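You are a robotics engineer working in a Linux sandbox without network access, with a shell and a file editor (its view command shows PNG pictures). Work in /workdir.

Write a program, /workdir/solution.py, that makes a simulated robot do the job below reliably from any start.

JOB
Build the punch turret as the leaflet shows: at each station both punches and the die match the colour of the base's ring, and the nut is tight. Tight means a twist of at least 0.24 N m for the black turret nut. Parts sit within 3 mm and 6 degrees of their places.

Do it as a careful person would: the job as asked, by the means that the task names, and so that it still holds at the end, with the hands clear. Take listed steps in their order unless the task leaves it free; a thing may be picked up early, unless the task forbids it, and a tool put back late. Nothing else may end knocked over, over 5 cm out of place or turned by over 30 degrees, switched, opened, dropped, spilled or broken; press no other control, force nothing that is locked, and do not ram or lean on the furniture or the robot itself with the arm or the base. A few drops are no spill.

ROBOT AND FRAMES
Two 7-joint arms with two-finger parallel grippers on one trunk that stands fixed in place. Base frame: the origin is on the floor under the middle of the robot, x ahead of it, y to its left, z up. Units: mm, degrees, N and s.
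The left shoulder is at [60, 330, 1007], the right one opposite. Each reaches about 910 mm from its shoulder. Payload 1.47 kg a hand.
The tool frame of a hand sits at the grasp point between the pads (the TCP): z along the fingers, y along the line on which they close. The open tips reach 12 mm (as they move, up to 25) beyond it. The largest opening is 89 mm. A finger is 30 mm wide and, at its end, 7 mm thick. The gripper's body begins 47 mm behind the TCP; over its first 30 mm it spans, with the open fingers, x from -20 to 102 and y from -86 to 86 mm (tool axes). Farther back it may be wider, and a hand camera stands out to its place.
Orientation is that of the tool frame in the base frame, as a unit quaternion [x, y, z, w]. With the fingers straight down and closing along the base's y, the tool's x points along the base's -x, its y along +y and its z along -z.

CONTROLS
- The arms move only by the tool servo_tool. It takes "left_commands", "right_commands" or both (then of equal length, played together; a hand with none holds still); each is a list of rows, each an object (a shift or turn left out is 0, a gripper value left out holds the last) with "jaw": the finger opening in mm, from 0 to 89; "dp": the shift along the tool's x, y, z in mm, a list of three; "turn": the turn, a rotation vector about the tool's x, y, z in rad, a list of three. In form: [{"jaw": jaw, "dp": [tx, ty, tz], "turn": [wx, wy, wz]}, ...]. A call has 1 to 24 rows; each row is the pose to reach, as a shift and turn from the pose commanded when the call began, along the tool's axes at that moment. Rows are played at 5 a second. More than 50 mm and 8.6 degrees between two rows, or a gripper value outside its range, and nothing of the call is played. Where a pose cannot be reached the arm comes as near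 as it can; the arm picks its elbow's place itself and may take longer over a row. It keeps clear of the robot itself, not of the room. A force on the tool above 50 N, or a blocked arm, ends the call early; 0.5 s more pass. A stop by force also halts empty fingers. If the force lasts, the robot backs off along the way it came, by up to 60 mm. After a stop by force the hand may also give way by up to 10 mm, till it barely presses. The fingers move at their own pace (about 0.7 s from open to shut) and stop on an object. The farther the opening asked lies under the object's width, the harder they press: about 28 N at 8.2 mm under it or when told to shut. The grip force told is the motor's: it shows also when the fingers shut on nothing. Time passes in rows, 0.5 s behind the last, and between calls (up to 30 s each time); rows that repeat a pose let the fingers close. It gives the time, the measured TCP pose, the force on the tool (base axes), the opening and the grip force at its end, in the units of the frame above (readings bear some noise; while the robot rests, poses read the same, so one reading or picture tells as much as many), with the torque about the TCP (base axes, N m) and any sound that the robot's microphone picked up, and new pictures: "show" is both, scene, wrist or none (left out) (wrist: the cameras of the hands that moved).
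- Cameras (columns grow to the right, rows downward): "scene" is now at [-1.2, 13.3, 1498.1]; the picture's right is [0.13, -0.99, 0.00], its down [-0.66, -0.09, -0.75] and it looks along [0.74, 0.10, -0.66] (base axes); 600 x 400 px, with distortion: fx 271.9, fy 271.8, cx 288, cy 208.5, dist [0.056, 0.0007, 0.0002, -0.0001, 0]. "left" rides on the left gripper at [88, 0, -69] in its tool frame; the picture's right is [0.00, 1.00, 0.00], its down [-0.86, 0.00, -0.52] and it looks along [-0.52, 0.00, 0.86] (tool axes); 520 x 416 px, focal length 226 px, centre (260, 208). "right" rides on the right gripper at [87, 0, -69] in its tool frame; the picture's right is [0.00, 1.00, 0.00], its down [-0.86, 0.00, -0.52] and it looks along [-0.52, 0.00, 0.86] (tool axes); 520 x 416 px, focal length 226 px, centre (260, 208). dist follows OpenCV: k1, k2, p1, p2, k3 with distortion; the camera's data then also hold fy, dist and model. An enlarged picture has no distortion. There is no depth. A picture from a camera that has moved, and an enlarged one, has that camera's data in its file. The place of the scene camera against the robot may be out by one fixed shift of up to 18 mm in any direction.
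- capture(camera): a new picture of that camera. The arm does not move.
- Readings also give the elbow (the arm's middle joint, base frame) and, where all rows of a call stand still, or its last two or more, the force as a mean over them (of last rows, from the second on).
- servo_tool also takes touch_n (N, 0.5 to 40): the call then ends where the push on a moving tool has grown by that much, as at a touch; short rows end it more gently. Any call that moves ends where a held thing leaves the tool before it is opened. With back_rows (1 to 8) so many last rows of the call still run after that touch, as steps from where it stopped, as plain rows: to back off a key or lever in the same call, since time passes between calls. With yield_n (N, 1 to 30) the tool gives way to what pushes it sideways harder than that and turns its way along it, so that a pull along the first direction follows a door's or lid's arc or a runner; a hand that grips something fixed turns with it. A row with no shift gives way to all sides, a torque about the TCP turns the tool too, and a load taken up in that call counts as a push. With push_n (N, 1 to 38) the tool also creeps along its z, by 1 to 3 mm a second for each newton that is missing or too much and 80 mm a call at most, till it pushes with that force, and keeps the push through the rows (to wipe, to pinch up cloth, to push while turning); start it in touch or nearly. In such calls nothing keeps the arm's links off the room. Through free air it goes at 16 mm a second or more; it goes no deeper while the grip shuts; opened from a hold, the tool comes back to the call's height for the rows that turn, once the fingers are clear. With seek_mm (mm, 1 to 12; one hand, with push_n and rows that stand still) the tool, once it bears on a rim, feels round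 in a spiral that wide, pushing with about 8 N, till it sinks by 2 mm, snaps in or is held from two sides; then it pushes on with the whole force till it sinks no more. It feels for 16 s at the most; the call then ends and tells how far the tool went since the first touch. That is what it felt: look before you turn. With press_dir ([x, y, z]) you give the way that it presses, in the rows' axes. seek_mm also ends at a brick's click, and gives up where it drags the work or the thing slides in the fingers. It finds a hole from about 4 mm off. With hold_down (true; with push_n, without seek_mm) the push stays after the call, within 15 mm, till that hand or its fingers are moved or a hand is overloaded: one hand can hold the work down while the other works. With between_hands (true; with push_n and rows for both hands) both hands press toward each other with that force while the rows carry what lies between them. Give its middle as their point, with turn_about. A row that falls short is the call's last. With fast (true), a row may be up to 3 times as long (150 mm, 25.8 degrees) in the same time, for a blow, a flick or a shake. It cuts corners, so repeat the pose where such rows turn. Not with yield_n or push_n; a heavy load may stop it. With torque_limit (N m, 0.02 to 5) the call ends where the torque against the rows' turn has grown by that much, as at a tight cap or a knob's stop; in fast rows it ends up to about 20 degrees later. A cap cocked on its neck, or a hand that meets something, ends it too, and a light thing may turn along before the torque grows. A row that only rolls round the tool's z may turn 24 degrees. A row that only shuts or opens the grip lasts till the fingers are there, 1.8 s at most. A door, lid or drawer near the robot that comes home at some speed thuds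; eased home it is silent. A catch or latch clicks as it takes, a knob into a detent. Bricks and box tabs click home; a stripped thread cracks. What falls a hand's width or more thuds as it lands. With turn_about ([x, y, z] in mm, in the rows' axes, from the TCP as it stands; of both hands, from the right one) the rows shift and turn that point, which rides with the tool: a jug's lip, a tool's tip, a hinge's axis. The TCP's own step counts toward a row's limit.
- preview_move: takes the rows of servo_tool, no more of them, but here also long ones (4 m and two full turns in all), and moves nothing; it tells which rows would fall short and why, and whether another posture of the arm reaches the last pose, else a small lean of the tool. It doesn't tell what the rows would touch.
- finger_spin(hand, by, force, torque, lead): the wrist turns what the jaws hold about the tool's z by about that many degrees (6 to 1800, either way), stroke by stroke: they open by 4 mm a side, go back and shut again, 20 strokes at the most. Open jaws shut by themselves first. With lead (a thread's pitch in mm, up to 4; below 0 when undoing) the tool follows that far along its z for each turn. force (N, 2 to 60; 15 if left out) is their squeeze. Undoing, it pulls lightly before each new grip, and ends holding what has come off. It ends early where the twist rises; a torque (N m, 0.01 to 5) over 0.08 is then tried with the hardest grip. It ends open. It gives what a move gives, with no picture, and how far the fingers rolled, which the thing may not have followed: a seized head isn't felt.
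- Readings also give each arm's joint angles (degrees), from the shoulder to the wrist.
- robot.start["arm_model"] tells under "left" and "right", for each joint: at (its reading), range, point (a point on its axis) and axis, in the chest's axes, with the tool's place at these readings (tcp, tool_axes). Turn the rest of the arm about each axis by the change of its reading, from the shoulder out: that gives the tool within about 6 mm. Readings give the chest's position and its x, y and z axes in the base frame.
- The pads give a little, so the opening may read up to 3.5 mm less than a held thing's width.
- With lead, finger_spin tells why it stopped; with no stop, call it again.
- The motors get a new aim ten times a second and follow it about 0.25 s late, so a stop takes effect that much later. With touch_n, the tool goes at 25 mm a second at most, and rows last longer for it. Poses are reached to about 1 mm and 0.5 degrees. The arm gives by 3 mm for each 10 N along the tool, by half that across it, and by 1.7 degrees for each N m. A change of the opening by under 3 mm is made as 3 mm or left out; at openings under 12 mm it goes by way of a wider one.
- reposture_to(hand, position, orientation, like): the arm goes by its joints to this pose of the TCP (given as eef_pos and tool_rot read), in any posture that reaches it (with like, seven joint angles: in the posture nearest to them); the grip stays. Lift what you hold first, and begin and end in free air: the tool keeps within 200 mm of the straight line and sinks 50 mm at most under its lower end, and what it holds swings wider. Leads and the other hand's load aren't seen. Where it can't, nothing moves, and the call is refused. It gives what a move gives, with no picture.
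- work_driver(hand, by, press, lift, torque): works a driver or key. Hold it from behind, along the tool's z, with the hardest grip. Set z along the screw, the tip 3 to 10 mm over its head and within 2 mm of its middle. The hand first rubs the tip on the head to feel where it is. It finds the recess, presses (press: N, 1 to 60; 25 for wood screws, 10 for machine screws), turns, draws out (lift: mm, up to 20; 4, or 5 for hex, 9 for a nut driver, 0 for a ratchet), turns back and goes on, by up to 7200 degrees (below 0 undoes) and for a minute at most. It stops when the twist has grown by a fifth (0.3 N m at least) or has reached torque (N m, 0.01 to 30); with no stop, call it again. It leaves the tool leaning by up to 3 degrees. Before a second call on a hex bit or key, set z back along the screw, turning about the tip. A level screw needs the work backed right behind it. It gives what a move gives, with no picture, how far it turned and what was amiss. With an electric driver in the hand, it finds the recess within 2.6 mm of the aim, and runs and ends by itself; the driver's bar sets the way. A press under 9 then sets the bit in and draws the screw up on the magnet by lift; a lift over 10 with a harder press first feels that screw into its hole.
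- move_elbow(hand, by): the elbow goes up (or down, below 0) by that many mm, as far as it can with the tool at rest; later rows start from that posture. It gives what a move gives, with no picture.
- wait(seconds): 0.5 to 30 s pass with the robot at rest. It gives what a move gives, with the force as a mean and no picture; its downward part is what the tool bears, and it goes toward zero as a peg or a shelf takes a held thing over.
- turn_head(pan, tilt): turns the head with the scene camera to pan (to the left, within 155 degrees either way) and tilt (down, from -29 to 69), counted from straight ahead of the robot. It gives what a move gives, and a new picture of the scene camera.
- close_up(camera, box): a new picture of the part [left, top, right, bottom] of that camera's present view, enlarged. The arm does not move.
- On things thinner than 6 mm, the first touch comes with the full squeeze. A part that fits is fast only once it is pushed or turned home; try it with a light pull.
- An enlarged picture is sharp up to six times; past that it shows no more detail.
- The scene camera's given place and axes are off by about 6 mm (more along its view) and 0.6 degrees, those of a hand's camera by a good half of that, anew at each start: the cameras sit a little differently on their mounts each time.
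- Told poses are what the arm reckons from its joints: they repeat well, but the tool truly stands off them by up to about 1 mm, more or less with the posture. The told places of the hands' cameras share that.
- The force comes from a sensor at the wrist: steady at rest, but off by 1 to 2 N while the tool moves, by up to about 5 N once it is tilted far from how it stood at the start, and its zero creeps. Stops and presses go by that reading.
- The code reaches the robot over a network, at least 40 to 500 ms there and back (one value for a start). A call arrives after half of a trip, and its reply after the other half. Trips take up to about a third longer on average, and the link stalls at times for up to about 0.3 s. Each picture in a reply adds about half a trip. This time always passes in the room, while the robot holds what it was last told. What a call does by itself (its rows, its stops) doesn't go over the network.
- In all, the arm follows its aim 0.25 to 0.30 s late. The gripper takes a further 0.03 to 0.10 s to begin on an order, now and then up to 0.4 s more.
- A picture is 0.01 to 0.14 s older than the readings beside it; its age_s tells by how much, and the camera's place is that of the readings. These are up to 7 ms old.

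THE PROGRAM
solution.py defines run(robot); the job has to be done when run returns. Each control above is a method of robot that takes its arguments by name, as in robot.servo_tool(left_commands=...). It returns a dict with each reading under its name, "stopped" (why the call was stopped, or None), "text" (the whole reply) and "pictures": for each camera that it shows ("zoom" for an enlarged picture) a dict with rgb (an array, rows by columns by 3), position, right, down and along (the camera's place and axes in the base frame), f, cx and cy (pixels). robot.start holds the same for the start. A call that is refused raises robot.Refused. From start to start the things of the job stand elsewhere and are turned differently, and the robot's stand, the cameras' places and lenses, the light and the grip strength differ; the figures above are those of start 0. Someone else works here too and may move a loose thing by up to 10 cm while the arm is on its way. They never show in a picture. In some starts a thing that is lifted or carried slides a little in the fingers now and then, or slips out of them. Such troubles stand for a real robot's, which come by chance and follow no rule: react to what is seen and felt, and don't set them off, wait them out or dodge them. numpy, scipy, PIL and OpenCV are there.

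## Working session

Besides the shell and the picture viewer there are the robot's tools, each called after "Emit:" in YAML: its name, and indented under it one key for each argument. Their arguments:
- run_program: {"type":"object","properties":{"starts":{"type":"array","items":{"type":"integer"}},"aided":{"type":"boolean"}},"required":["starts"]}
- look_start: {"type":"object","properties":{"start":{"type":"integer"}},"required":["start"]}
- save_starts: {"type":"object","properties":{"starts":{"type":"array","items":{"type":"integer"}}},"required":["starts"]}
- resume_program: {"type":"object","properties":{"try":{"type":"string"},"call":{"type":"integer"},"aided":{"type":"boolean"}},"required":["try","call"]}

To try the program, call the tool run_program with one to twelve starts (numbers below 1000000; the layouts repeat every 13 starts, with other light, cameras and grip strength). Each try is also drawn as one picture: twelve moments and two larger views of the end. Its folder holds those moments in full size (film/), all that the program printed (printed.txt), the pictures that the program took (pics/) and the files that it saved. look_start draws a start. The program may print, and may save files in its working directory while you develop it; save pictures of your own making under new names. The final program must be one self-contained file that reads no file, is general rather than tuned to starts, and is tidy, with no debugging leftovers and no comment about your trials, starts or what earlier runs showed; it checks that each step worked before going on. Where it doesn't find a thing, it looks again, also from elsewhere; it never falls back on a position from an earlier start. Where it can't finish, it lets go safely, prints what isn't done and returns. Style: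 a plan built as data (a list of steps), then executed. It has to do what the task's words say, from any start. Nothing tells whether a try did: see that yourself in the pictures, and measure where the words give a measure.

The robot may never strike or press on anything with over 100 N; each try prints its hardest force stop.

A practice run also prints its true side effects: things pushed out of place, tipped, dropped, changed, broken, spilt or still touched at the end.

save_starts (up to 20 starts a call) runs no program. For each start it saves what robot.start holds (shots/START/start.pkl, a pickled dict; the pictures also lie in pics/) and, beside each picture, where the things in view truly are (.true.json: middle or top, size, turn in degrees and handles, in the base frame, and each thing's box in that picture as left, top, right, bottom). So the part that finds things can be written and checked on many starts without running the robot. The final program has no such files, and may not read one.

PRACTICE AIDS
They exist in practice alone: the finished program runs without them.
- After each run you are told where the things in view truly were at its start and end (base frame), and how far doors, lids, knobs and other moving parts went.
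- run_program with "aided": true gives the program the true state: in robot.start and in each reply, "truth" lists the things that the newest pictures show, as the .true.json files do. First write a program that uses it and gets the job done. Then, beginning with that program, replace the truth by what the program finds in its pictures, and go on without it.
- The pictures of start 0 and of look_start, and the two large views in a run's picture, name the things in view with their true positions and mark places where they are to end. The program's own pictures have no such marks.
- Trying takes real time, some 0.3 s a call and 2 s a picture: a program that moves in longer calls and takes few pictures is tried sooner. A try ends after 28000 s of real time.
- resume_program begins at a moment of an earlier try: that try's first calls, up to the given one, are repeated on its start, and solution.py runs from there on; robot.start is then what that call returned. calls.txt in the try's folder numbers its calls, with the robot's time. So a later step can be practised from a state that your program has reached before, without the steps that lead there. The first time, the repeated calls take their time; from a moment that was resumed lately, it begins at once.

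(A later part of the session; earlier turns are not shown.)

```bash
cd /workdir; cat src/30_arm.py src/40_bench.py
```

```text
def round_the_turret(first, last, berth, pitch):
    """Spots from one to another that pass the turret on the robot's side at some distance, and stay over the bench."""
    ends = np.array([(bearing(p) % 360, length(p[:2]), p[2]) for p in (first - BASE_PLACE.p, last - BASE_PLACE.p)])
    angle, radius, z = np.linspace(*ends, int(abs(ends[1, 0] - ends[0, 0]) / pitch) + 3)[1:-1].T
    spots = BASE_PLACE.p + compass(angle) * np.maximum(radius, berth)[:, None] + UP * z[:, None]
    spots[:, 0] = np.maximum(spots[:, 0], BASE_PLACE.p[0] - berth)
    return [first, *spots, last]


class Arm:
    """One arm with its hand camera: readings, straight moves and moves by the joints."""

    def __init__(self, robot, side):
        self.robot, self.side = robot, side
        self.kin = Kinematics(robot.start, side)
        self.mount = ORIGIN
        self.load = self.grasp = self.load_width = None
        self.note(robot.start)
        self.aim = self.pose
        whole = View(robot.start['pictures'][side], self.mount)
        self.lens, self.optics = self.pose.inverse() * whole.camera, (whole.f, whole.centre, whole.size)

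    def note(self, reply):
        """Takes over the readings of a reply, and notices when the load has gone."""
        def read(name):
            return np.array(reply[f'{self.side}_{name}'], float)
        self.pose = Pose(read('eef_pos'), Rot.from_quat(read('tool_rot')).as_matrix())
        self.joints = np.radians(read('joint angles'))
        self.force, self.width = read('contact_force'), float(read('gripper_width'))
        self.stopped = reply['stopped'] or ''
        if self.stopped:
            self.aim = self.pose
        if self.load:
            part = self.load
            part.pose = self.pose * self.grasp
            if self.width < self.load_width - 7 or 'left the tool' in self.stopped:
                self.load, part.lost = None, True
                raise Setback(f'the {part} slipped out of the {self.side} hand')

    def rest(self, seconds=0.5):
        self.note(self.robot.wait(seconds=seconds))

    def servo(self, rows, **options):
        self.note(self.robot.servo_tool(**{self.side + '_commands': rows}, **options))

    def move(self, goal, step=30.0, **options):
        """Straight move of the commanded pose; tells whether it ran to its end."""
        while True:
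            change = self.aim.inverse() * goal
            spin = turn_of(change.rot)
            count = max(1, int(np.ceil(max(length(change.p) / step, length(spin) / 6))))
            shares = np.arange(1, min(count, 24) + 1) / count
            self.aim = self.aim * Pose(change.p * shares[-1], turn(spin * shares[-1]))
            self.servo([{'dp': list(change.p * s), 'turn': list(np.radians(spin) * s)} for s in shares], **options)
            if self.stopped or count <= 24:
                return not self.stopped

    def shift(self, offset, **options):
        return self.move(self.aim.shifted(offset), **options)

    def set_jaw(self, jaw):
        if abs(jaw - self.width) > 2:
            self.servo([{'jaw': float(jaw)}])

    def settle(self, goal, point=PAD_MIDDLE, within=0.4):
        """Gently brings a point of the tool to where the goal has it; gives the distance that is left."""
        for _ in range(5):
            miss, twist = goal(point) - self.pose(point), turn_of(goal.rot @ self.pose.rot.T)
            if length(miss * [1, 1, 0.5]) < within and length(twist) < 0.5:
                break
            gain = 1.0 if length(miss) > 2 else 0.6
            rot = turn(twist * gain * (length(twist) > 0.35)) @ self.aim.rot
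            if not self.move(Pose(self.aim(point) + gain * miss - rot @ point, rot), touch_n=7):
                break
        return length(goal(point) - self.pose(point))

    def postures(self, tool, columns):
        """The usable postures for a pose and their costs: elbow high, joints and reach to spare."""
        q, elbow, wrist, spare = self.kin.postures(tool.p, tool.rot)
        if not len(q):
            return q, np.zeros(0)
        to_limit = np.minimum(q - self.kin.low, self.kin.high - q).min(1)
        room = link_gaps(tool, elbow, wrist, columns)
        cost = (np.clip(1260 - elbow[:, 2], 0, None) / 60 + 0.5 * abs(q[:, 2]) + 0.3 * abs(q[:, 4])
                + 8 * np.clip(0.35 - to_limit, 0, 1) + np.clip(35 - spare, 0, None) / 8
                + 4 * np.clip(0.25 - abs(q[:, 5]), 0, 1) + np.clip(45 - room, 0, None) / 8)
        usable = (room > 8) & (elbow[:, 2] > self.kin.shoulder[2] + 70)
        return q[usable], cost[usable]

    def posture(self, tool, columns, near=None, pull=1.5):
        """The best posture for a pose and its cost, which may include the joints' way from another."""
        q, cost = self.postures(tool, columns)
        if not len(q):
            return None, np.inf
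        if near is not None:
            cost = cost + pull * np.linalg.norm(q - near, axis=1)
        return q[np.argmin(cost)], cost.min()

    def body(self):
        """Points of the gripper and of what it carries."""
        points = hand_points(int(self.width) + 1)[::3]
        return np.vstack([points, self.grasp(self.load.hull())]) if self.load else points

    def first_usable(self, poses, columns):
        """The first of some poses that the arm reaches with room round the hand, else the last."""
        return next((pose for pose in poses if gaps(pose(self.body()), columns).min() > 10
                     and self.posture(pose, columns)[0] is not None), poses[-1])

    def swing_gap(self, q0, q1, columns):
        """Least clearance on the way from one posture to another, or the first sign that there is none."""
        body, least = self.body(), np.inf
        for q in np.linspace(q0, q1, int(abs(q1 - q0).max() / 0.04) + 2):
            p, rot, joints, _ = self.kin.forward(q)
            tool = Pose(p, rot)
            gap = min(gaps(tool(body), columns).min(), link_gaps(tool, joints[3:4], joints[5:6], columns)[0] + 10)
            if gap < min(least - 3, 0) and np.isfinite(least):
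                return gap
            least = min(least, gap)
        return least

    def home(self):
        side = np.sign(self.kin.shoulder[1])
        return Pose(self.kin.shoulder + [360, 150 * side, 190], attitude(15 * side, 25))

    def follow(self, poses, last, columns):
        """The smoothest chain of postures through some poses that ends in a given one, or None."""
        chains, costs = self.joints[None, None], np.zeros(1)
        for q, cost in (*(self.postures(pose, columns) for pose in poses), (last[None], 0)):
            if not len(q):
                return None
            totals = costs[:, None] + 4 * ((chains[:, -1, None] - q) ** 2).sum(2)
            chains, costs = np.concatenate([chains[totals.argmin(0)], q[:, None]], 1), totals.min(0) + 0.3 * cost
        return list(chains[0]) if abs(np.diff(chains[0], axis=0)).max() < 1.6 else None

    def low_ways(self, goal, q, columns):
        """Ways that keep a load close to the bench: straight or round the turret, and rising only near the goal."""
        twist, body = turn_of(goal.rot @ self.pose.rot.T), self.body()
        rises = {0, 25, 60, 120, max(0, round(goal.p[2] - self.pose.p[2]))}
        ways = product(rises, (0, 50, 110), (0, 100, 130), (1, 3))
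        for rise, back, berth, fineness in sorted(ways, key=lambda way: np.dot(way, (2, 1, 0.7, 40))):
            first, high = self.pose.shifted(UP * rise), goal.shifted(rear_of(goal) * back)
            last = high.p + UP * min(0, first.p[2] - high.p[2])
            if berth:
                spots = round_the_turret(first.p, last, berth, 45 / fineness)
            else:
                count = max(length(last - first.p) / 130, length(twist) / 40)
                spots = np.linspace(first.p, last, int(count * fineness) + 2)
            poses = [Pose(spot, turn(twist * share) @ first.rot)
                     for spot, share in zip(spots, np.linspace(0, 1, len(spots)))]
            if back and high.p[2] > last[2] + 10:
                poses.append(high)
            poses = [pose for pose in poses if min(length(pose.p - end.p) for end in (self.pose, goal)) > 10]
            if all(pose.p[0] > BENCH_EDGE + 30 and gaps(pose(body), columns).min() > 8 for pose in poses):
                yield self.follow(poses, q, columns)

    def high_ways(self, goal, q, columns):
        """Ways by postures above and behind the two ends and high over the bench, the shortest first."""
        def exits(tool, near):
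            back = unit((self.kin.shoulder - tool.p) * [1, 1, 0])
            above = [self.posture(tool.shifted(rise * UP + retreat * back), columns, near, 6)[0]
                     for rise, retreat in ((50, 20), (110, 0), (110, 60), (170, 100))]
            above = [[via] for via in above if via is not None]
            aloft = [self.posture(Pose(self.kin.shoulder * [1, y, 1] + [400, 0, z], rot), columns, near, 6)[0]
                     for y, z, rot in product((0.5, 1.2), (230, 350), (tool.rot, attitude(0, 30)))]
            return [[]] + above + [first + [via] for first in [[]] + above[1:2] for via in aloft if via is not None]
        yield [self.joints, q]
        ways = [[self.joints, *a, *b[::-1], q] for a, b in product(exits(self.pose, self.joints), exits(goal, q))]
        yield from sorted(ways, key=lambda way: sum(length(b - a) + 1 for a, b in zip(way, way[1:])))

    def travel(self, goal, columns, near=None):
        """Goes by the joints to a pose in free air, on a way that clears all known things."""
        q, _ = self.posture(goal, columns, near)
        if q is None:
            raise Setback(f'the {self.side} arm cannot reach {goal.p.round()}')
        gap = lru_cache(maxsize=None)(lambda a, b: self.swing_gap(np.array(a), np.array(b), columns))
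        at_ends = min(gap(tuple(k), tuple(k)) for k in (self.joints, q)) - 3
        choices = [(self.low_ways, 10)] * bool(self.load) + [(self.high_ways, 25), (self.high_ways, 10)]
        for ways, margin in choices:
            for way in filter(None, ways(goal, q, columns)):
                if all(gap(tuple(a), tuple(b)) >= min(margin, at_ends) for a, b in zip(way, way[1:])):
                    for via in way[1:]:
                        self.swing(via)
                    return
        raise Setback(f'no clear way for the {self.side} arm to {goal.p.round()}')

    def swing(self, q, splits=5):
        """Moves the joints evenly to a posture, in halves where the way bulges or is refused."""
        path = np.array([self.kin.forward(k)[0] for k in np.linspace(self.joints, q, 9)])
        bulge = np.linspace(path[0], path[-1], 9) - path
        p, rot, _, _ = self.kin.forward(q)
        try:
            if np.linalg.norm(bulge, axis=1).max() < 150 and bulge[:, 2].max() < 40:
                reply = self.robot.reposture_to(hand=self.side, position=list(p), like=list(np.degrees(q)),
                                                orientation=list(Rot.from_matrix(rot).as_quat()))
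                self.aim = Pose(p, rot)
                self.note(reply)
                if self.stopped:
                    raise Setback(f'the {self.side} arm was stopped: {self.stopped}')
                return
        except self.robot.Refused:
            pass
        if not splits:
            raise Setback(f'the {self.side} arm refuses to go to {p.round()}')
        self.swing((self.joints + q) / 2, splits - 1)
        self.swing(q, splits - 1)

    def viewpoint(self, point, heading, tilt, distance):
        """The tool pose from which the camera sees a point just above the fingers."""
        rot = attitude(heading, tilt)
        return Pose(point - rot @ self.lens([0, -0.15 * distance, distance]), rot)

    def look(self, parts, margin):
        """A view of the hand camera, enlarged to show some parts with a margin round them."""
        camera, (f, middle, size) = self.pose * self.lens * self.mount, self.optics
        seen = camera.inverse()(np.vstack([parts[0].middle, *(part.edges(camera.p)[:, :3] for part in parts)]))
        depths = np.maximum(seen[:, 2:], 50)
        low, high = (np.clip(middle + f * (seen[:, :2] + side) / depths, 0, size) for side in (-margin, margin))
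        half = np.clip(((high.max(0) - low.min(0)) / size).max(), 1 / 6, 1) * size / 2
        centre = np.clip((high.max(0) + low.min(0)) / 2, half, size - half)
        box = [int(round(v)) for v in (*(centre - half), *(centre + half))]
        picture = self.robot.close_up(camera=self.side, box=box)['pictures']['zoom']
        return View(picture, self.mount, max(1, FINEST_PIXEL * picture['f'] / depths.mean()), self.pose, self.width)
FAINT_MATCH, GOOD_MATCH, CLEAR_MATCH = 0.35, 0.46, 0.8
LEAFLET_LEAN = 23
BOARD_SLOTS = {'die table': [(-135, 0)], 'guide': [(35, 0)], 'spacer': [(170, -40)], 'nut': [(170, 40)]}
RACK_SLOTS = {kind: [(x, y) for y in (-93, -31, 31, 93)]
              for kind, x in (('die', -75), ('lower punch', 0), ('upper punch', 85))}

# Expected errors of a pose: three shifts and three turns.
ON_LEVEL = (4, 4, 0.7, 0.2, 0.2, 5)
ON_AXIS = (0.7, 0.7, 4, 0.5, 0.5, 1)
STANDING = (4, 4, 4, 0.7, 0.7, 5)
IN_HAND = (4, 4, 4, 1.5, 1.5, 5)
TUMBLED = (5, 5, 5, 6, 6, 8)


def grid(xs, ys, pitch):
    return [np.array([x, y, 0.0]) for x, y in product(*(range(low, high + 1, pitch) for low, high in (xs, ys)))]


def most_central(views, point):
    return min(views, key=lambda view: abs(view.project(point) / view.size - 0.5).max())


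class Bench:
    """What is believed to stand on the bench, and the means to check that in pictures."""

    def __init__(self):
        self.parts = [Part(kind, colour) for kind, colour in KIT]
        self.fixtures, self.leaflet = [], None
        self.base = self.parts[0]

    def things(self, *skip):
        return [thing for thing in self.parts + self.fixtures if thing.pose and not thing.lost and thing not in skip]

    def columns(self, *skip):
        """Everything that the arms must keep clear of; what is not yet found is covered by one broad column."""
        columns = [column((BENCH_EDGE + 1000, 0), BENCH_HEIGHT, 0, 1000, 2000), column((0, 0), 1600, 170)]
        if self.base not in self.things():
            columns.append(column((BENCH_EDGE + 250, 0), BENCH_HEIGHT + self.base.height, 280))
        elif not self.fixtures:
            columns.append(column((BENCH_EDGE + 250, 0), BENCH_HEIGHT + 105, 400))
        return np.array(columns + [each for thing in self.things(*skip) for each in thing.columns()])

    def plate(self, kind):
        return next(part for part in self.parts if part.kind == kind)

    def built(self):
        return [part for part in self.parts if part.fitted or part is self.base]

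    def turret(self):
        """The uppermost plate of the turret, followed by the parts that sit fast in it."""
        plate = [part for part in self.built() if part.kind in PLATES][-1]
        return [plate] + [part for part in self.parts if part.fitted and part.kind in ('die', 'upper punch')
                          and HANDLING[part.kind].plate == plate.kind]

    def carry_along(self, moved, before):
        """Applies the change of the first of some moved parts to the rest of the turret."""
        change = moved[0].pose * before.inverse()
        for part in self.built():
            if part not in moved:
                part.pose = change * part.pose

    def seat(self, kind, station):
        """Where a part of some kind belongs."""
        plate = self.plate(HANDLING[kind].plate).pose
        spot = plate(UP * HANDLING[kind].seat + (0 if station is None else STATIONS[station]))
        return Pose(spot).spun(plate.yaw)

    def level(self, spot, *skip):
        """The point of the highest broad surface over a spot."""
        columns = self.columns(self.leaflet, *skip)
        broad = columns[(columns[:, 3:6].max(1) > 30) & (columns[:, 2] < BENCH_HEIGHT + 200)]
        point = np.array([*spot[:2], BENCH_HEIGHT])
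        return point + UP * max(0, rise_to_clear(point[None], broad, 0))

    def rest_on_level(self, part):
        """Puts a lying part that seems to be a little over or in the surface under it right on that surface."""
        points = part.pose(part.hull())
        lowest = points[np.argmin(points[:, 2])]
        sunk = self.level(lowest, part)[2] - lowest[2]
        if part.lies and abs(sunk) < 3:
            part.pose = part.pose.shifted(UP * sunk)

    def lift_needed(self, part, pose):
        """How far a part at a pose must rise to come free of the hole or post that it may be in or on."""
        return max(0, rise_to_clear(pose(part.hull()), self.columns(part), 1))

    def match(self, parts, view, reach, slack, slips=()):
        """Moves some parts as one body to where a view shows them; tells whether it shows them near there.

        The slips are changes of their pose to start from as well; one is believed only if it fits much better.
        """
        others = self.things(*parts)
        taken = [part for part in others if part.colour and part.colour == parts[0].colour and not part.fitted]

        def best_of(changes):
            starts = []
            for change in changes:
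                copies = [part.at(change * part.pose) for part in parts]
                score, shift = view.best_shift(copies, others, reach, taken)
                starts.append((score, [copy.at(copy.pose.shifted(shift)) for copy in copies]))
            return max(((align(copies, [view], others, slack, 2.5), copies)
                        for _, copies in sorted(starts, key=lambda start: -start[0])[:8]), key=lambda trial: trial[0])
        fit, moved = best_of([ORIGIN])
        if slips and fit.share < CLEAR_MATCH:
            slipped = best_of(slips)
            if slipped[0].evidence > fit.evidence + 20:
                fit, moved = slipped
        for part, copy in zip(parts, moved) if fit.share >= GOOD_MATCH else ():
            part.pose = copy.pose
        return fit.share >= GOOD_MATCH

    def hunt(self, part, views, spots, poses, reach, holder=None):
        """Tries some poses round each spot; gives the likeliest poses of a part with their fits, best first."""
        others, roof = self.things(part), self.turret()[0].kind
        taken = [other for other in others if other.kind in HANDLING and other.kind not in PLATES
                 and not (other.fitted and HANDLING[other.kind].plate != roof)]

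        def screen(guess):
            return [Fixture(holder, Pose([*guess.pose.p[:2], BENCH_HEIGHT]))] if holder else []
        guesses = []
        for spot in spots:
            view = most_central(views, spot)
            for pose in poses:
                guess = part.at(pose.shifted(spot))
                score, shift = view.best_shift([guess], screen(guess), reach, taken)
                guesses.append((score, view, part.at(guess.pose.shifted(shift))))
        found, tried = [], []
        for _, view, guess in sorted(guesses, key=lambda guess: -guess[0])[:300]:
            points = guess.pose(guess.hull())
            hidden = np.any([other.hides(points, view.camera.p) for other in others] + [points[:, 2] < 0], 0)
            if hidden.mean() < 0.75 and sum(length(guess.middle - middle) < 20 for middle in tried) < 6:
                tried.append(guess.middle)
                slack = TUMBLED if 10 < guess.pose.lean < 170 else ON_LEVEL if holder else STANDING
                fit = align([guess], [view], screen(guess) or others, slack, 4)
                if fit.share > FAINT_MATCH and all(length(guess.middle - other.middle) > other.radius + 5
                                                   for other in taken):
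                    found.append((fit, guess.pose))
            if len(tried) == 18:
                break
        return sorted(found, key=lambda find: -find[0].evidence)

    def holder_pose(self, slots):
        """Where a holder must stand for most of the parts to be in its slots."""
        found = [(np.array(slots[part.kind]), part.pose.p[:2]) for part in self.things() if part.kind in slots]
        if len(found) < 2:
            raise Setback('the board or the rack is not in view')

        def misfit(x):
            spin = turn(UP * x[2])[:2, :2]
            return np.concatenate([min(places @ spin.T + x[:2] - p, key=length) for places, p in found])
        start = np.mean([p - places.mean(0) for places, p in found], 0)
        x, y, yaw = least_squares(misfit, [*start, 0], loss='cauchy', f_scale=3).x
        return Pose([x, y, BENCH_HEIGHT]).spun(yaw)

    def lay_out_fixtures(self, view):
        """Infers the board and the rack from where the parts stand, and finds the leaflet behind them in a view."""
        board, rack = self.holder_pose(BOARD_SLOTS), self.holder_pose(RACK_SLOTS)
        self.fixtures = [Fixture('board', board), Fixture('rack plate', rack), Fixture('lower block', rack),
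                         Fixture('upper block', rack * Pose([RACK_SLOTS['upper punch'][0][0], 0, 0]))]
        trials = []
        for x, yaw in product(rack.p[0] + np.arange(190, 400, 40), np.arange(-12, 13, 2)):
            leaflet = Fixture('leaflet', Pose([x, 0, BENCH_HEIGHT], turn(UP * yaw) @ turn([0, LEAFLET_LEAN, 0])))
            score, shift = view.best_shift([leaflet], [], 80)
            trials.append((score, leaflet.at(leaflet.pose.shifted(shift))))
        best = [leaflet for _, leaflet in sorted(trials, key=lambda trial: -trial[0])[:10]]
        self.leaflet = max(best, key=lambda leaflet: align([leaflet], [view], [], (20, 20, 1, 0.2, 1, 3), 8))
        self.fixtures.append(self.leaflet)
```

```bash
cd /workdir; cat src/50_eyes.py src/60_plan.py
```

```text
WORK_AREA = (480, 880), (-300, 400)
LEAFLET_AREA = (800, 1100), (-280, 220)
WHOLE_BENCH = (440, 940), (-700, 700)

# Views of the base for calibrating a hand camera: heading from the line of sight of the shoulder, tilt, distance.
CALIBRATION_VIEWS = [(0, 35, 380), (-60, 50, 265), (60, 50, 265), (0, 50, 265), (-30, 35, 450), (30, 60, 330)]


class Lookout:
    """Finds the parts with the head's and the hands' cameras."""

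    def __init__(self, robot, bench, arms):
        self.robot, self.bench, self.arms = robot, bench, arms
        self.mount = ORIGIN

    def park(self, but=None):
        for arm in self.arms:
            if arm is not but and length(arm.pose.p - arm.home().p) > 15:
                arm.travel(arm.home(), self.bench.columns(arm.load))

    def scene_views(self, area, zoom=3.3):
        """Enlarged, overlapping views of the head camera that cover an area of the bench."""
        self.park()
        whole = View(self.robot.capture(camera='scene')['pictures']['scene'], self.mount)
        pixels = whole.project(np.array(list(product(*area, (BENCH_HEIGHT, BENCH_HEIGHT + 100)))))
        size = np.int32(whole.size / zoom)
        low, high = pixels.min(0) - 15, pixels.max(0) + 15 - size
        middle = (low + high) / 2
        first, last = (np.clip(p, 0, whole.size - size) for p in (np.minimum(low, middle), np.maximum(high, middle)))
        counts = np.ceil((last - first) / (size - 50)).astype(int) + 1
        views = []
        for corner in np.int32(list(product(*map(np.linspace, first, last, counts)))):
            picture = self.robot.close_up(camera='scene', box=[*corner.tolist(), *(corner + size).tolist()])
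            views.append(View(picture['pictures']['zoom'], self.mount, max(1, picture['pictures']['zoom']['f'] / 850)))
        return views

    def spot_in_stock(self, part, views):
        """Looks for a part that stands as it was laid out."""
        how = HANDLING[part.kind]
        spots = [spot + UP * (BENCH_HEIGHT + how.stock) for spot in grid(*WORK_AREA, 100)]
        found = self.bench.hunt(part, views, spots, part.resting(), 60, how.holder or 'board')
        part.lost = not found
        part.pose = Pose(np.mean(spots, 0)) if part.lost else found[0][1]

    def calibrate(self, arm):
        """Works out how the hand camera sits on its mount, from several views of the base."""
        bench, base, sightings = self.bench, self.bench.base, []
        if base not in bench.things():
            self.spot_in_stock(base, self.scene_views(WORK_AREA))
        if base.lost:
            self.search(base)
        self.park(but=arm)
        for turned, tilt, distance in CALIBRATION_VIEWS:
            goal = arm.viewpoint(base.pose(UP * 30), bearing(base.pose.p - arm.kin.shoulder) + turned, tilt, distance)
            if arm.posture(goal, bench.columns())[0] is None:
                continue
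            arm.travel(goal, bench.columns())
            arm.rest()
            view = arm.look([base], 30 if sightings else 60)
            if not bench.match([base], view, 25 if sightings else 55, (15, 15, 15, 1, 1, 5)):
                base.lost = True
                raise Setback('the base is not where it was')
            sightings.append((view, base.pose))
            base.pose = Pose([*base.pose.p[:2], BENCH_HEIGHT]).spun(base.pose.yaw)
        mount, pose, misfit = solve_mount(sightings, base.pose, (4, 4, 8, 0.35, 0.35, 0.35), (30, 30, 0.05, 5))
        if len(sightings) < 3 or misfit > 2:
            raise Setback(f'the views of the {arm.side} hand camera do not agree')
        arm.mount, base.pose = arm.mount * mount, pose

    def survey(self):
        """Corrects the head camera by the base, and finds all other parts with it."""
        bench, views = self.bench, self.scene_views(WORK_AREA)
        view, seen = most_central(views, bench.base.pose.p), bench.base.at(bench.base.pose)
        if not bench.match([seen], view, 45, (20, 20, 20, 1, 1, 5)):
            self.search(bench.base)
            raise Setback('the base is not where it was')
        change, _, _ = solve_mount([(view, seen.pose)], bench.base.pose, (12, 12, 15, 0.5, 0.5, 0.5), 4 * [0.4])
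        self.mount = self.mount * change
        for view in views:
            view.mount = self.mount
        for part in bench.parts[1:]:
            part.lost = True
        for part in bench.parts[1:]:
            self.spot_in_stock(part, views)
        bench.lay_out_fixtures(self.scene_views(LEAFLET_AREA, 2)[0])

    def go_and_see(self, point, unlike=()):
        """Brings a free hand's camera to where it sees a point from above, away from some views; gives that arm."""
        columns, options = self.bench.columns(), []
        for arm, turned, (tilt, distance) in product(self.arms, range(-80, 81, 40), ((35, 260), (55, 260), (45, 400))):
            goal = arm.viewpoint(point, bearing(point - arm.kin.shoulder) + turned, tilt, distance)
            sight = unit(goal(arm.lens.p) - point)
            if (arm.load or gaps(goal(arm.body()), columns).min() < 25
                    or any(length(sight - unit(view.camera.p - point)) < 0.35 for view in unlike)):
                continue
            around = point + 5 * UP + compass(np.arange(0, 360, 45)) * 6
            hidden = np.any([thing.hides(around, goal(arm.lens.p)) for thing in self.bench.things()
                             if length((thing.middle - point)[:2]) > 20], 0).mean()
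            cost = arm.posture(goal, columns)[1] + distance / 50 + length(goal.p - arm.pose.p) / 300 + 15 * hidden
            options.append((cost, arm, goal))
        cost, arm, goal = min(options, key=lambda option: option[0], default=(np.inf, None, None))
        if np.isinf(cost):
            return None
        self.park(but=arm)
        arm.travel(goal, columns)
        arm.rest()
        return arm

    def outlooks(self, part):
        """Ever wider sets of views, each with the spots of the bench that it covers and the slopes to try there."""
        def from_above(centre):
            arm = self.go_and_see(self.bench.level(centre))
            if arm:
                view = arm.look([part.at(Pose(self.bench.level(centre)))], 150)
                yield [view], [centre + step for step in grid((-100, 100), (-100, 100), 100)], (0, -25, 25, -60)
        last = np.clip(part.middle, *np.array([*WHOLE_BENCH, (0, 0)]).T)
        yield from from_above(last)
        yield self.scene_views(WHOLE_BENCH), grid(*WHOLE_BENCH, 100), (0,)
        for centre in sorted(grid((500, 800), (-525, 525), 150), key=lambda centre: length(centre - last)):
            yield from from_above(centre)

    def search(self, part):
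        """Finds a part that has been moved or dropped, however it has come to rest."""
        bench, last, seats, tried = self.bench, part.pose, [], []
        part.lost = True
        self.arms[0].rest(2)
        if part is not bench.base and not part.fitted and bench.plate(HANDLING[part.kind].plate) in bench.built():
            seats = [bench.seat(part.kind, station) for station in (range(4) if part.colour else [None])]
            seats = [seat.p + UP * rise for seat in seats for rise in (0, bench.lift_needed(part, seat))]
        for views, spots, slopes in self.outlooks(part):
            if part.fitted or part is bench.base:
                spots, slopes = [np.array([*spot[:2], last.p[2]]) for spot in spots], ()
            else:
                spots = [bench.level(spot) for spot in spots] + seats
            found = bench.hunt(part, views, spots, part.resting(slopes), 60)
            for fit, guess in [(fit, part.at(pose)) for fit, pose in found]:
                if sum(length(guess.middle - middle) < 30 for middle in tried) < 1 + (fit is found[0][0]):
                    tried.append(guess.middle)
                    if self.confirm(part, guess):
                        return
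        part.pose = last
        raise Setback(f'the {part} is nowhere to be seen')

    def confirm(self, part, guess):
        """Checks from two sides whether a lost part is near a guess, and takes it as found if so."""
        bench, attitudes = self.bench, part.attitudes(range(-60, 61, 15))
        taken, views, sightings = [], [], []
        while len(views) < 2:
            arm = len(taken) < 2 + len(views) and self.go_and_see(guess.middle, taken)
            if not arm:
                return False
            taken.append(arm.look([guess], 45))
            found = bench.hunt(part, taken[-1:], [guess.middle], attitudes, 35)
            if found and found[0][0].share >= GOOD_MATCH:
                guess = part.at(found[0][1])
                views.append(taken[-1])
                sightings.append(guess)
        middle = crossing(views, [sighting.middle for sighting in sightings])
        trials = sorted((part.at(pose.shifted(middle)) for pose in attitudes),
                        key=lambda trial: -sum(view.best_shift([trial], [], 3)[0] for view in views))
        fit, best = max(((align([trial], views, bench.things(), TUMBLED, 3), trial) for trial in sightings + trials[:8]),
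                        key=lambda result: result[0])
        if fit.share < GOOD_MATCH:
            return False
        twist = wrap(part.pose.yaw - best.pose.yaw)
        part.pose, part.lost = best.pose.spun(twist - wrap(twist, 90)), False
        bench.rest_on_level(part)
        return True

    def sight(self, arm, part, reach, slack=STANDING):
        """Corrects where a loose part is believed to rest."""
        if not self.bench.match([part], arm.look([part], reach), reach, slack):
            part.lost = True
            raise Setback(f'the {part} is not where it was')

    def sight_turret(self, view):
        """Corrects where the turret is believed to stand; tells whether the view shows it."""
        group = self.bench.turret()
        before = group[0].pose
        if not self.bench.match(group, view, 12, (3, 3, 0.5, 0.1, 0.1, 2)):
            return False
        self.bench.carry_along(group, before)
        return True

    def sight_load(self, arm, view):
        """Corrects how the load is believed to sit in the hand; tells whether the view shows it."""
        part, pads = arm.load, arm.pose(PAD_MIDDLE)
        slips = [Pose(pads, turn(arm.pose.rot[:, 1] * angle)) * Pose(-pads - part.pose.axis * slide)
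                 for angle, slide in product((-22, -13, -6, 0, 6, 13, 22), range(-6, 31, 6))]
        seen = self.bench.match([part], view, 7, IN_HAND, slips)
        arm.grasp = arm.pose.inverse() * part.pose
        return seen

    def ring_colours(self):
        """The colours of the base's rings, station by station."""
        base, tints = self.bench.base, np.zeros(4)
        centres = STATIONS + UP * base.shape.solids[0][2]
        for _ in centres:
            arm = self.go_and_see(base.pose(centres[np.argmin(abs(tints))]))
            view = arm.look([base], 15)
            if not self.sight_turret(view):
                base.lost = True
                raise Setback('the base is not where it was')
            for station, centre in enumerate(centres):
                ring = base.pose(centre + compass(np.arange(0, 360, 10)) * 17.5)
                pixels = view.project(ring)
                seen = view.shows(pixels) & ~base.hides(ring, view.camera.p)
                tints[station] += view.sample(pixels[None])[0, seen, 1].sum()
            if abs(tints).min() > 60 and (tints > 0).sum() == 2:
                return ['red' if tint > 0 else 'green' for tint in tints]
        raise Setback('the colours of the rings are unclear')
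HOVER = 10.0

Pick = namedtuple('Pick', 'cost arm hold tool width jaw posture')
Place = namedtuple('Place', 'cost spin posture')
Shove = namedtuple('Shove', 'cost arm tool stroke posture')


def cheapest(options):
    return min((option for option in options if option and np.isfinite(option.cost)),
               key=lambda option: option.cost, default=None)


def holds_on(part, lean):
    """The tool poses in a part's frame that suit it at some lean, each with a cost and the width between the pads."""
    how = HANDLING[part.kind]
    holds = [(3 * rank, hold_of(grip), grip.width) for rank, grip in enumerate(how.grips) if lean < 45]
    for (rank, grip), shallower, mirrored in product(enumerate(how.side_grips), (0, 3.5), (False, True)):
        if lean > 10 and not (mirrored and grip.tilt == 90):
            hold = hold_of(grip._replace(ahead=grip.ahead + shallower))
            holds.append((1 + rank + shallower, part.reversed(ORIGIN) * hold if mirrored else hold, grip.width))
    return sorted(holds, key=lambda hold: hold[0])


class Planner:
    """Chooses the arm, the grip and the directions from which a part is taken and set down."""

    def __init__(self, bench, arms):
        self.bench, self.arms = bench, arms

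    @staticmethod
    def stance(arm, tool, jaw, rise, columns, least=0.5):
        """The cost and the posture of working at a tool pose, with some room to the sides and to rise from it."""
        outward = tool.axis @ unit((tool.p - arm.kin.shoulder) * [1, 1, 0])
        points = tool(hand_points(int(jaw)))
        if tool.axis[2] > -0.2 or outward < -0.55:
            return np.inf, None
        out, over = offsets(points[points[:, 2] < points[:, 2].min() + 25], columns)
        if out[over < 0.5].min(initial=np.inf) < least:
            return np.inf, None
        q, cost = arm.posture(tool, columns)
        if q is None:
            return np.inf, None
        room = gaps(points, higher_than(columns, points[:, 2].min() - 0.5)).min()
        if room < 0.5:
            return np.inf, None
        cost = max(cost, arm.posture(tool.shifted(UP * rise), columns, q)[1]) + 1 - outward
        return cost + 0.1 * max(0, 25 - room) + 0.7 * max(0, 12 - room) + 2 * max(0, 4 - room), q

    def picks(self, part, pose, least=0.5):
        """The ways to take a part at a pose, in lists of those that lead to the same choice of placings."""
        columns, rise = self.bench.columns(part), max(self.bench.lift_needed(part, pose) + 15, 55)
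        spins = range(0, 360, 90 if part.kind == 'base' else 10)
        for (penalty, hold, width), arm in product(holds_on(part, pose.lean), self.arms):
            picks, jaw = [], width + (9 if part.at(pose).lies else 16)
            for spun in (ORIGIN.spun(spin) * hold for spin in spins):
                cost, q = self.stance(arm, pose * spun, jaw, rise, columns, least)
                if np.isfinite(cost):
                    picks.append(Pick(cost + penalty, arm, spun, pose * spun, width, jaw, q))
            yield from [[pick] for pick in picks] if part.kind in PLATES else filter(None, [picks])

    def shortfall(self, part, tool, width, margin=2):
        """How far over a tool pose the hand has to let go of a part, so as to touch nothing."""
        return max(0, rise_to_clear(tool(hand_points(int(width) + 8)), self.bench.columns(part), margin) + 1)

    def place(self, arm, part, hold, width, target, fall, spins=None):
        """The best way to set a held part down at a target, into which it may fall by some height."""
        columns, entry = self.bench.columns(part), self.bench.lift_needed(part, target) + HOVER
        options = []
        for spin in spins or range(0, 360, 90 if part.kind in PLATES else 5):
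            tool = target.spun(spin) * hold
            if tool.axis[2] > -0.2 or not len(arm.kin.postures(tool.p, tool.rot)[0]):
                continue
            for drop in {self.shortfall(part, tool, width, margin) for margin in (2, 7)} if fall else [0]:
                if drop <= fall:
                    cost, q = self.stance(arm, tool.shifted(UP * drop), width + 8, entry - drop, columns)
                    options.append(Place(cost + drop / 4, spin, q))
        return cheapest(options)

    def transfer(self, part, picks, target, fall, spins=None):
        """The best of some picks from which a part can be set down at a target, or None."""
        best = None
        for alike in sorted(picks, key=lambda alike: cheapest(alike).cost):
            first = cheapest(alike)
            if best and best.cost < first.cost + 2:
                break
            place = self.place(first.arm, part, first.hold, first.width, target, fall, spins)
            for pick in alike if place else ():
                swing = (target.spun(place.spin) * first.hold).rot @ pick.tool.rot.T
                best = cheapest([best, pick._replace(cost=pick.cost + place.cost + length(turn_of(swing)) / 50)])
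        return best

    def rests(self, part):
        """Poses on free bench in front of the robot in which a part can be left, upright ones first."""
        columns, hull = self.bench.columns(part), part.hull()
        spots = sorted(grid((460, 760), (-420, 380), 50), key=lambda spot: length(spot - [540, 60, 0]))
        upright, *others = part.resting((0,))
        lying = [pose for pose in others if part.at(pose).lies and abs(pose.axis[0]) > 0.7][::2]
        for poses in ([upright] * (part.kind != 'upper punch'), lying):
            for spot, pose in product([self.bench.level(spot, part) for spot in spots], poses):
                points = pose.shifted(spot)(hull)
                around = spot + compass(np.arange(0, 360, 45)) * (np.ptp(points[:, :2], axis=0).max() / 2 + 10)
                if (gaps(points, higher_than(columns, spot[2] + 1)).min() > 18
                        and gaps(around - 0.5 * UP, columns).max() < 0):
                    yield pose.shifted(spot)

    def relay(self, part, picks, seat):
        """A pick and a place to rest from which a part can be taken afresh for its seat, or None."""
        for lies, rests in groupby(self.rests(part), lambda rest: part.at(rest).lies):
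            usable = [alike for alike in picks if lies or alike[0].hold.axis[2] < -0.2]
            for rest in islice(rests, 40 if usable else 0):
                pick = self.transfer(part, usable, rest, 6)
                if pick and self.transfer(part, islice(self.picks(part, rest), 4), seat, HANDLING[part.kind].fall):
                    return pick, rest
        return None

    def push(self, part, stroke):
        """The best way to push a part along a stroke with the shut fingers, or None."""
        columns, own, way = self.bench.columns(part), np.array(part.columns()), unit(stroke)
        across, options = np.cross(UP, way), []
        breadth = np.ptp(part.pose(part.hull()) @ across)
        for heading, tilt, aside in product(range(0, 360, 90), (0, 20, 40), (0, -0.25, 0.25, -0.45, 0.45)):
            rot = attitude(bearing(way) + heading, tilt)
            hand = hand_points(0) @ rot.T
            lowest = hand[:, 2].min()
            tool = Pose(part.middle + across * aside * (breadth + 5) - rot[:, 2] * [24, 24, 0] - UP * (lowest + 8), rot)
            tips = tool.p + hand[hand[:, 2] < lowest + 50]
            back = way * next(d for d in range(8, 300, 2) if gaps(tips - way * d, own).min() > 3.5)
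            path = np.linspace(-back, stroke + way * 4 - back, int(length(stroke) / 12) + 2)
            swept = np.vstack(tips + path[:, None])
            rise = max(0, rise_to_clear(swept, columns, 2) + 2)
            if gaps(swept + UP * rise, own).min() < -5:
                for arm in self.arms:
                    stances = [self.stance(arm, tool.shifted(step + UP * rise), 0, 60, columns)
                               for step in (path[0], path.mean(0), path[-1])]
                    cost = max(cost for cost, _ in stances) + rise / 2 + 8 * abs(aside) + length(back) / 10
                    options.append(Shove(cost, arm, tool.shifted(UP * rise - back), stroke + way * 4, stances[0][1]))
        return cheapest(options)

    def shove(self, part):
        """The shortest push that brings a part to where a hand can take it, else the one that frees it most."""
        hull, floor, doubtful = part.pose(part.hull()), self.bench.level(part.middle, part)[2], []
        walls = higher_than(self.bench.columns(part), hull[:, 2].min() + 3)
        turns = range(0, 360, 30) if part.height < 50 else (90, 270, 0, 180, 7, 187, -7, 173, 15, 195, -15, 165)
        for distance, way in product((20, 45, 80, 120, 170, 230), compass(bearing(part.pose.axis) + np.array(turns))):
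            rooms = [gaps(hull + way * step, walls).min() for step in range(0, distance + 1, 5)]
            end = self.bench.level(part.middle + way * distance, part)
            rolls_to_edge = way[0] < -0.5 and abs(way @ part.pose.axis) < 0.9 and end[0] < BENCH_EDGE + 150
            if min(rooms) < min(rooms[0], 2) - 2.5 or end[0] < BENCH_EDGE + 40 or rolls_to_edge:
                continue
            shove = self.push(part, way * distance)
            if shove and any(self.picks(part, part.pose.shifted(way * distance + UP * min(0, end[2] - floor)), 4)):
                return shove
            doubtful.append(shove and shove._replace(cost=shove.cost / 10 - rooms[-1]))
        return cheapest(doubtful)
```

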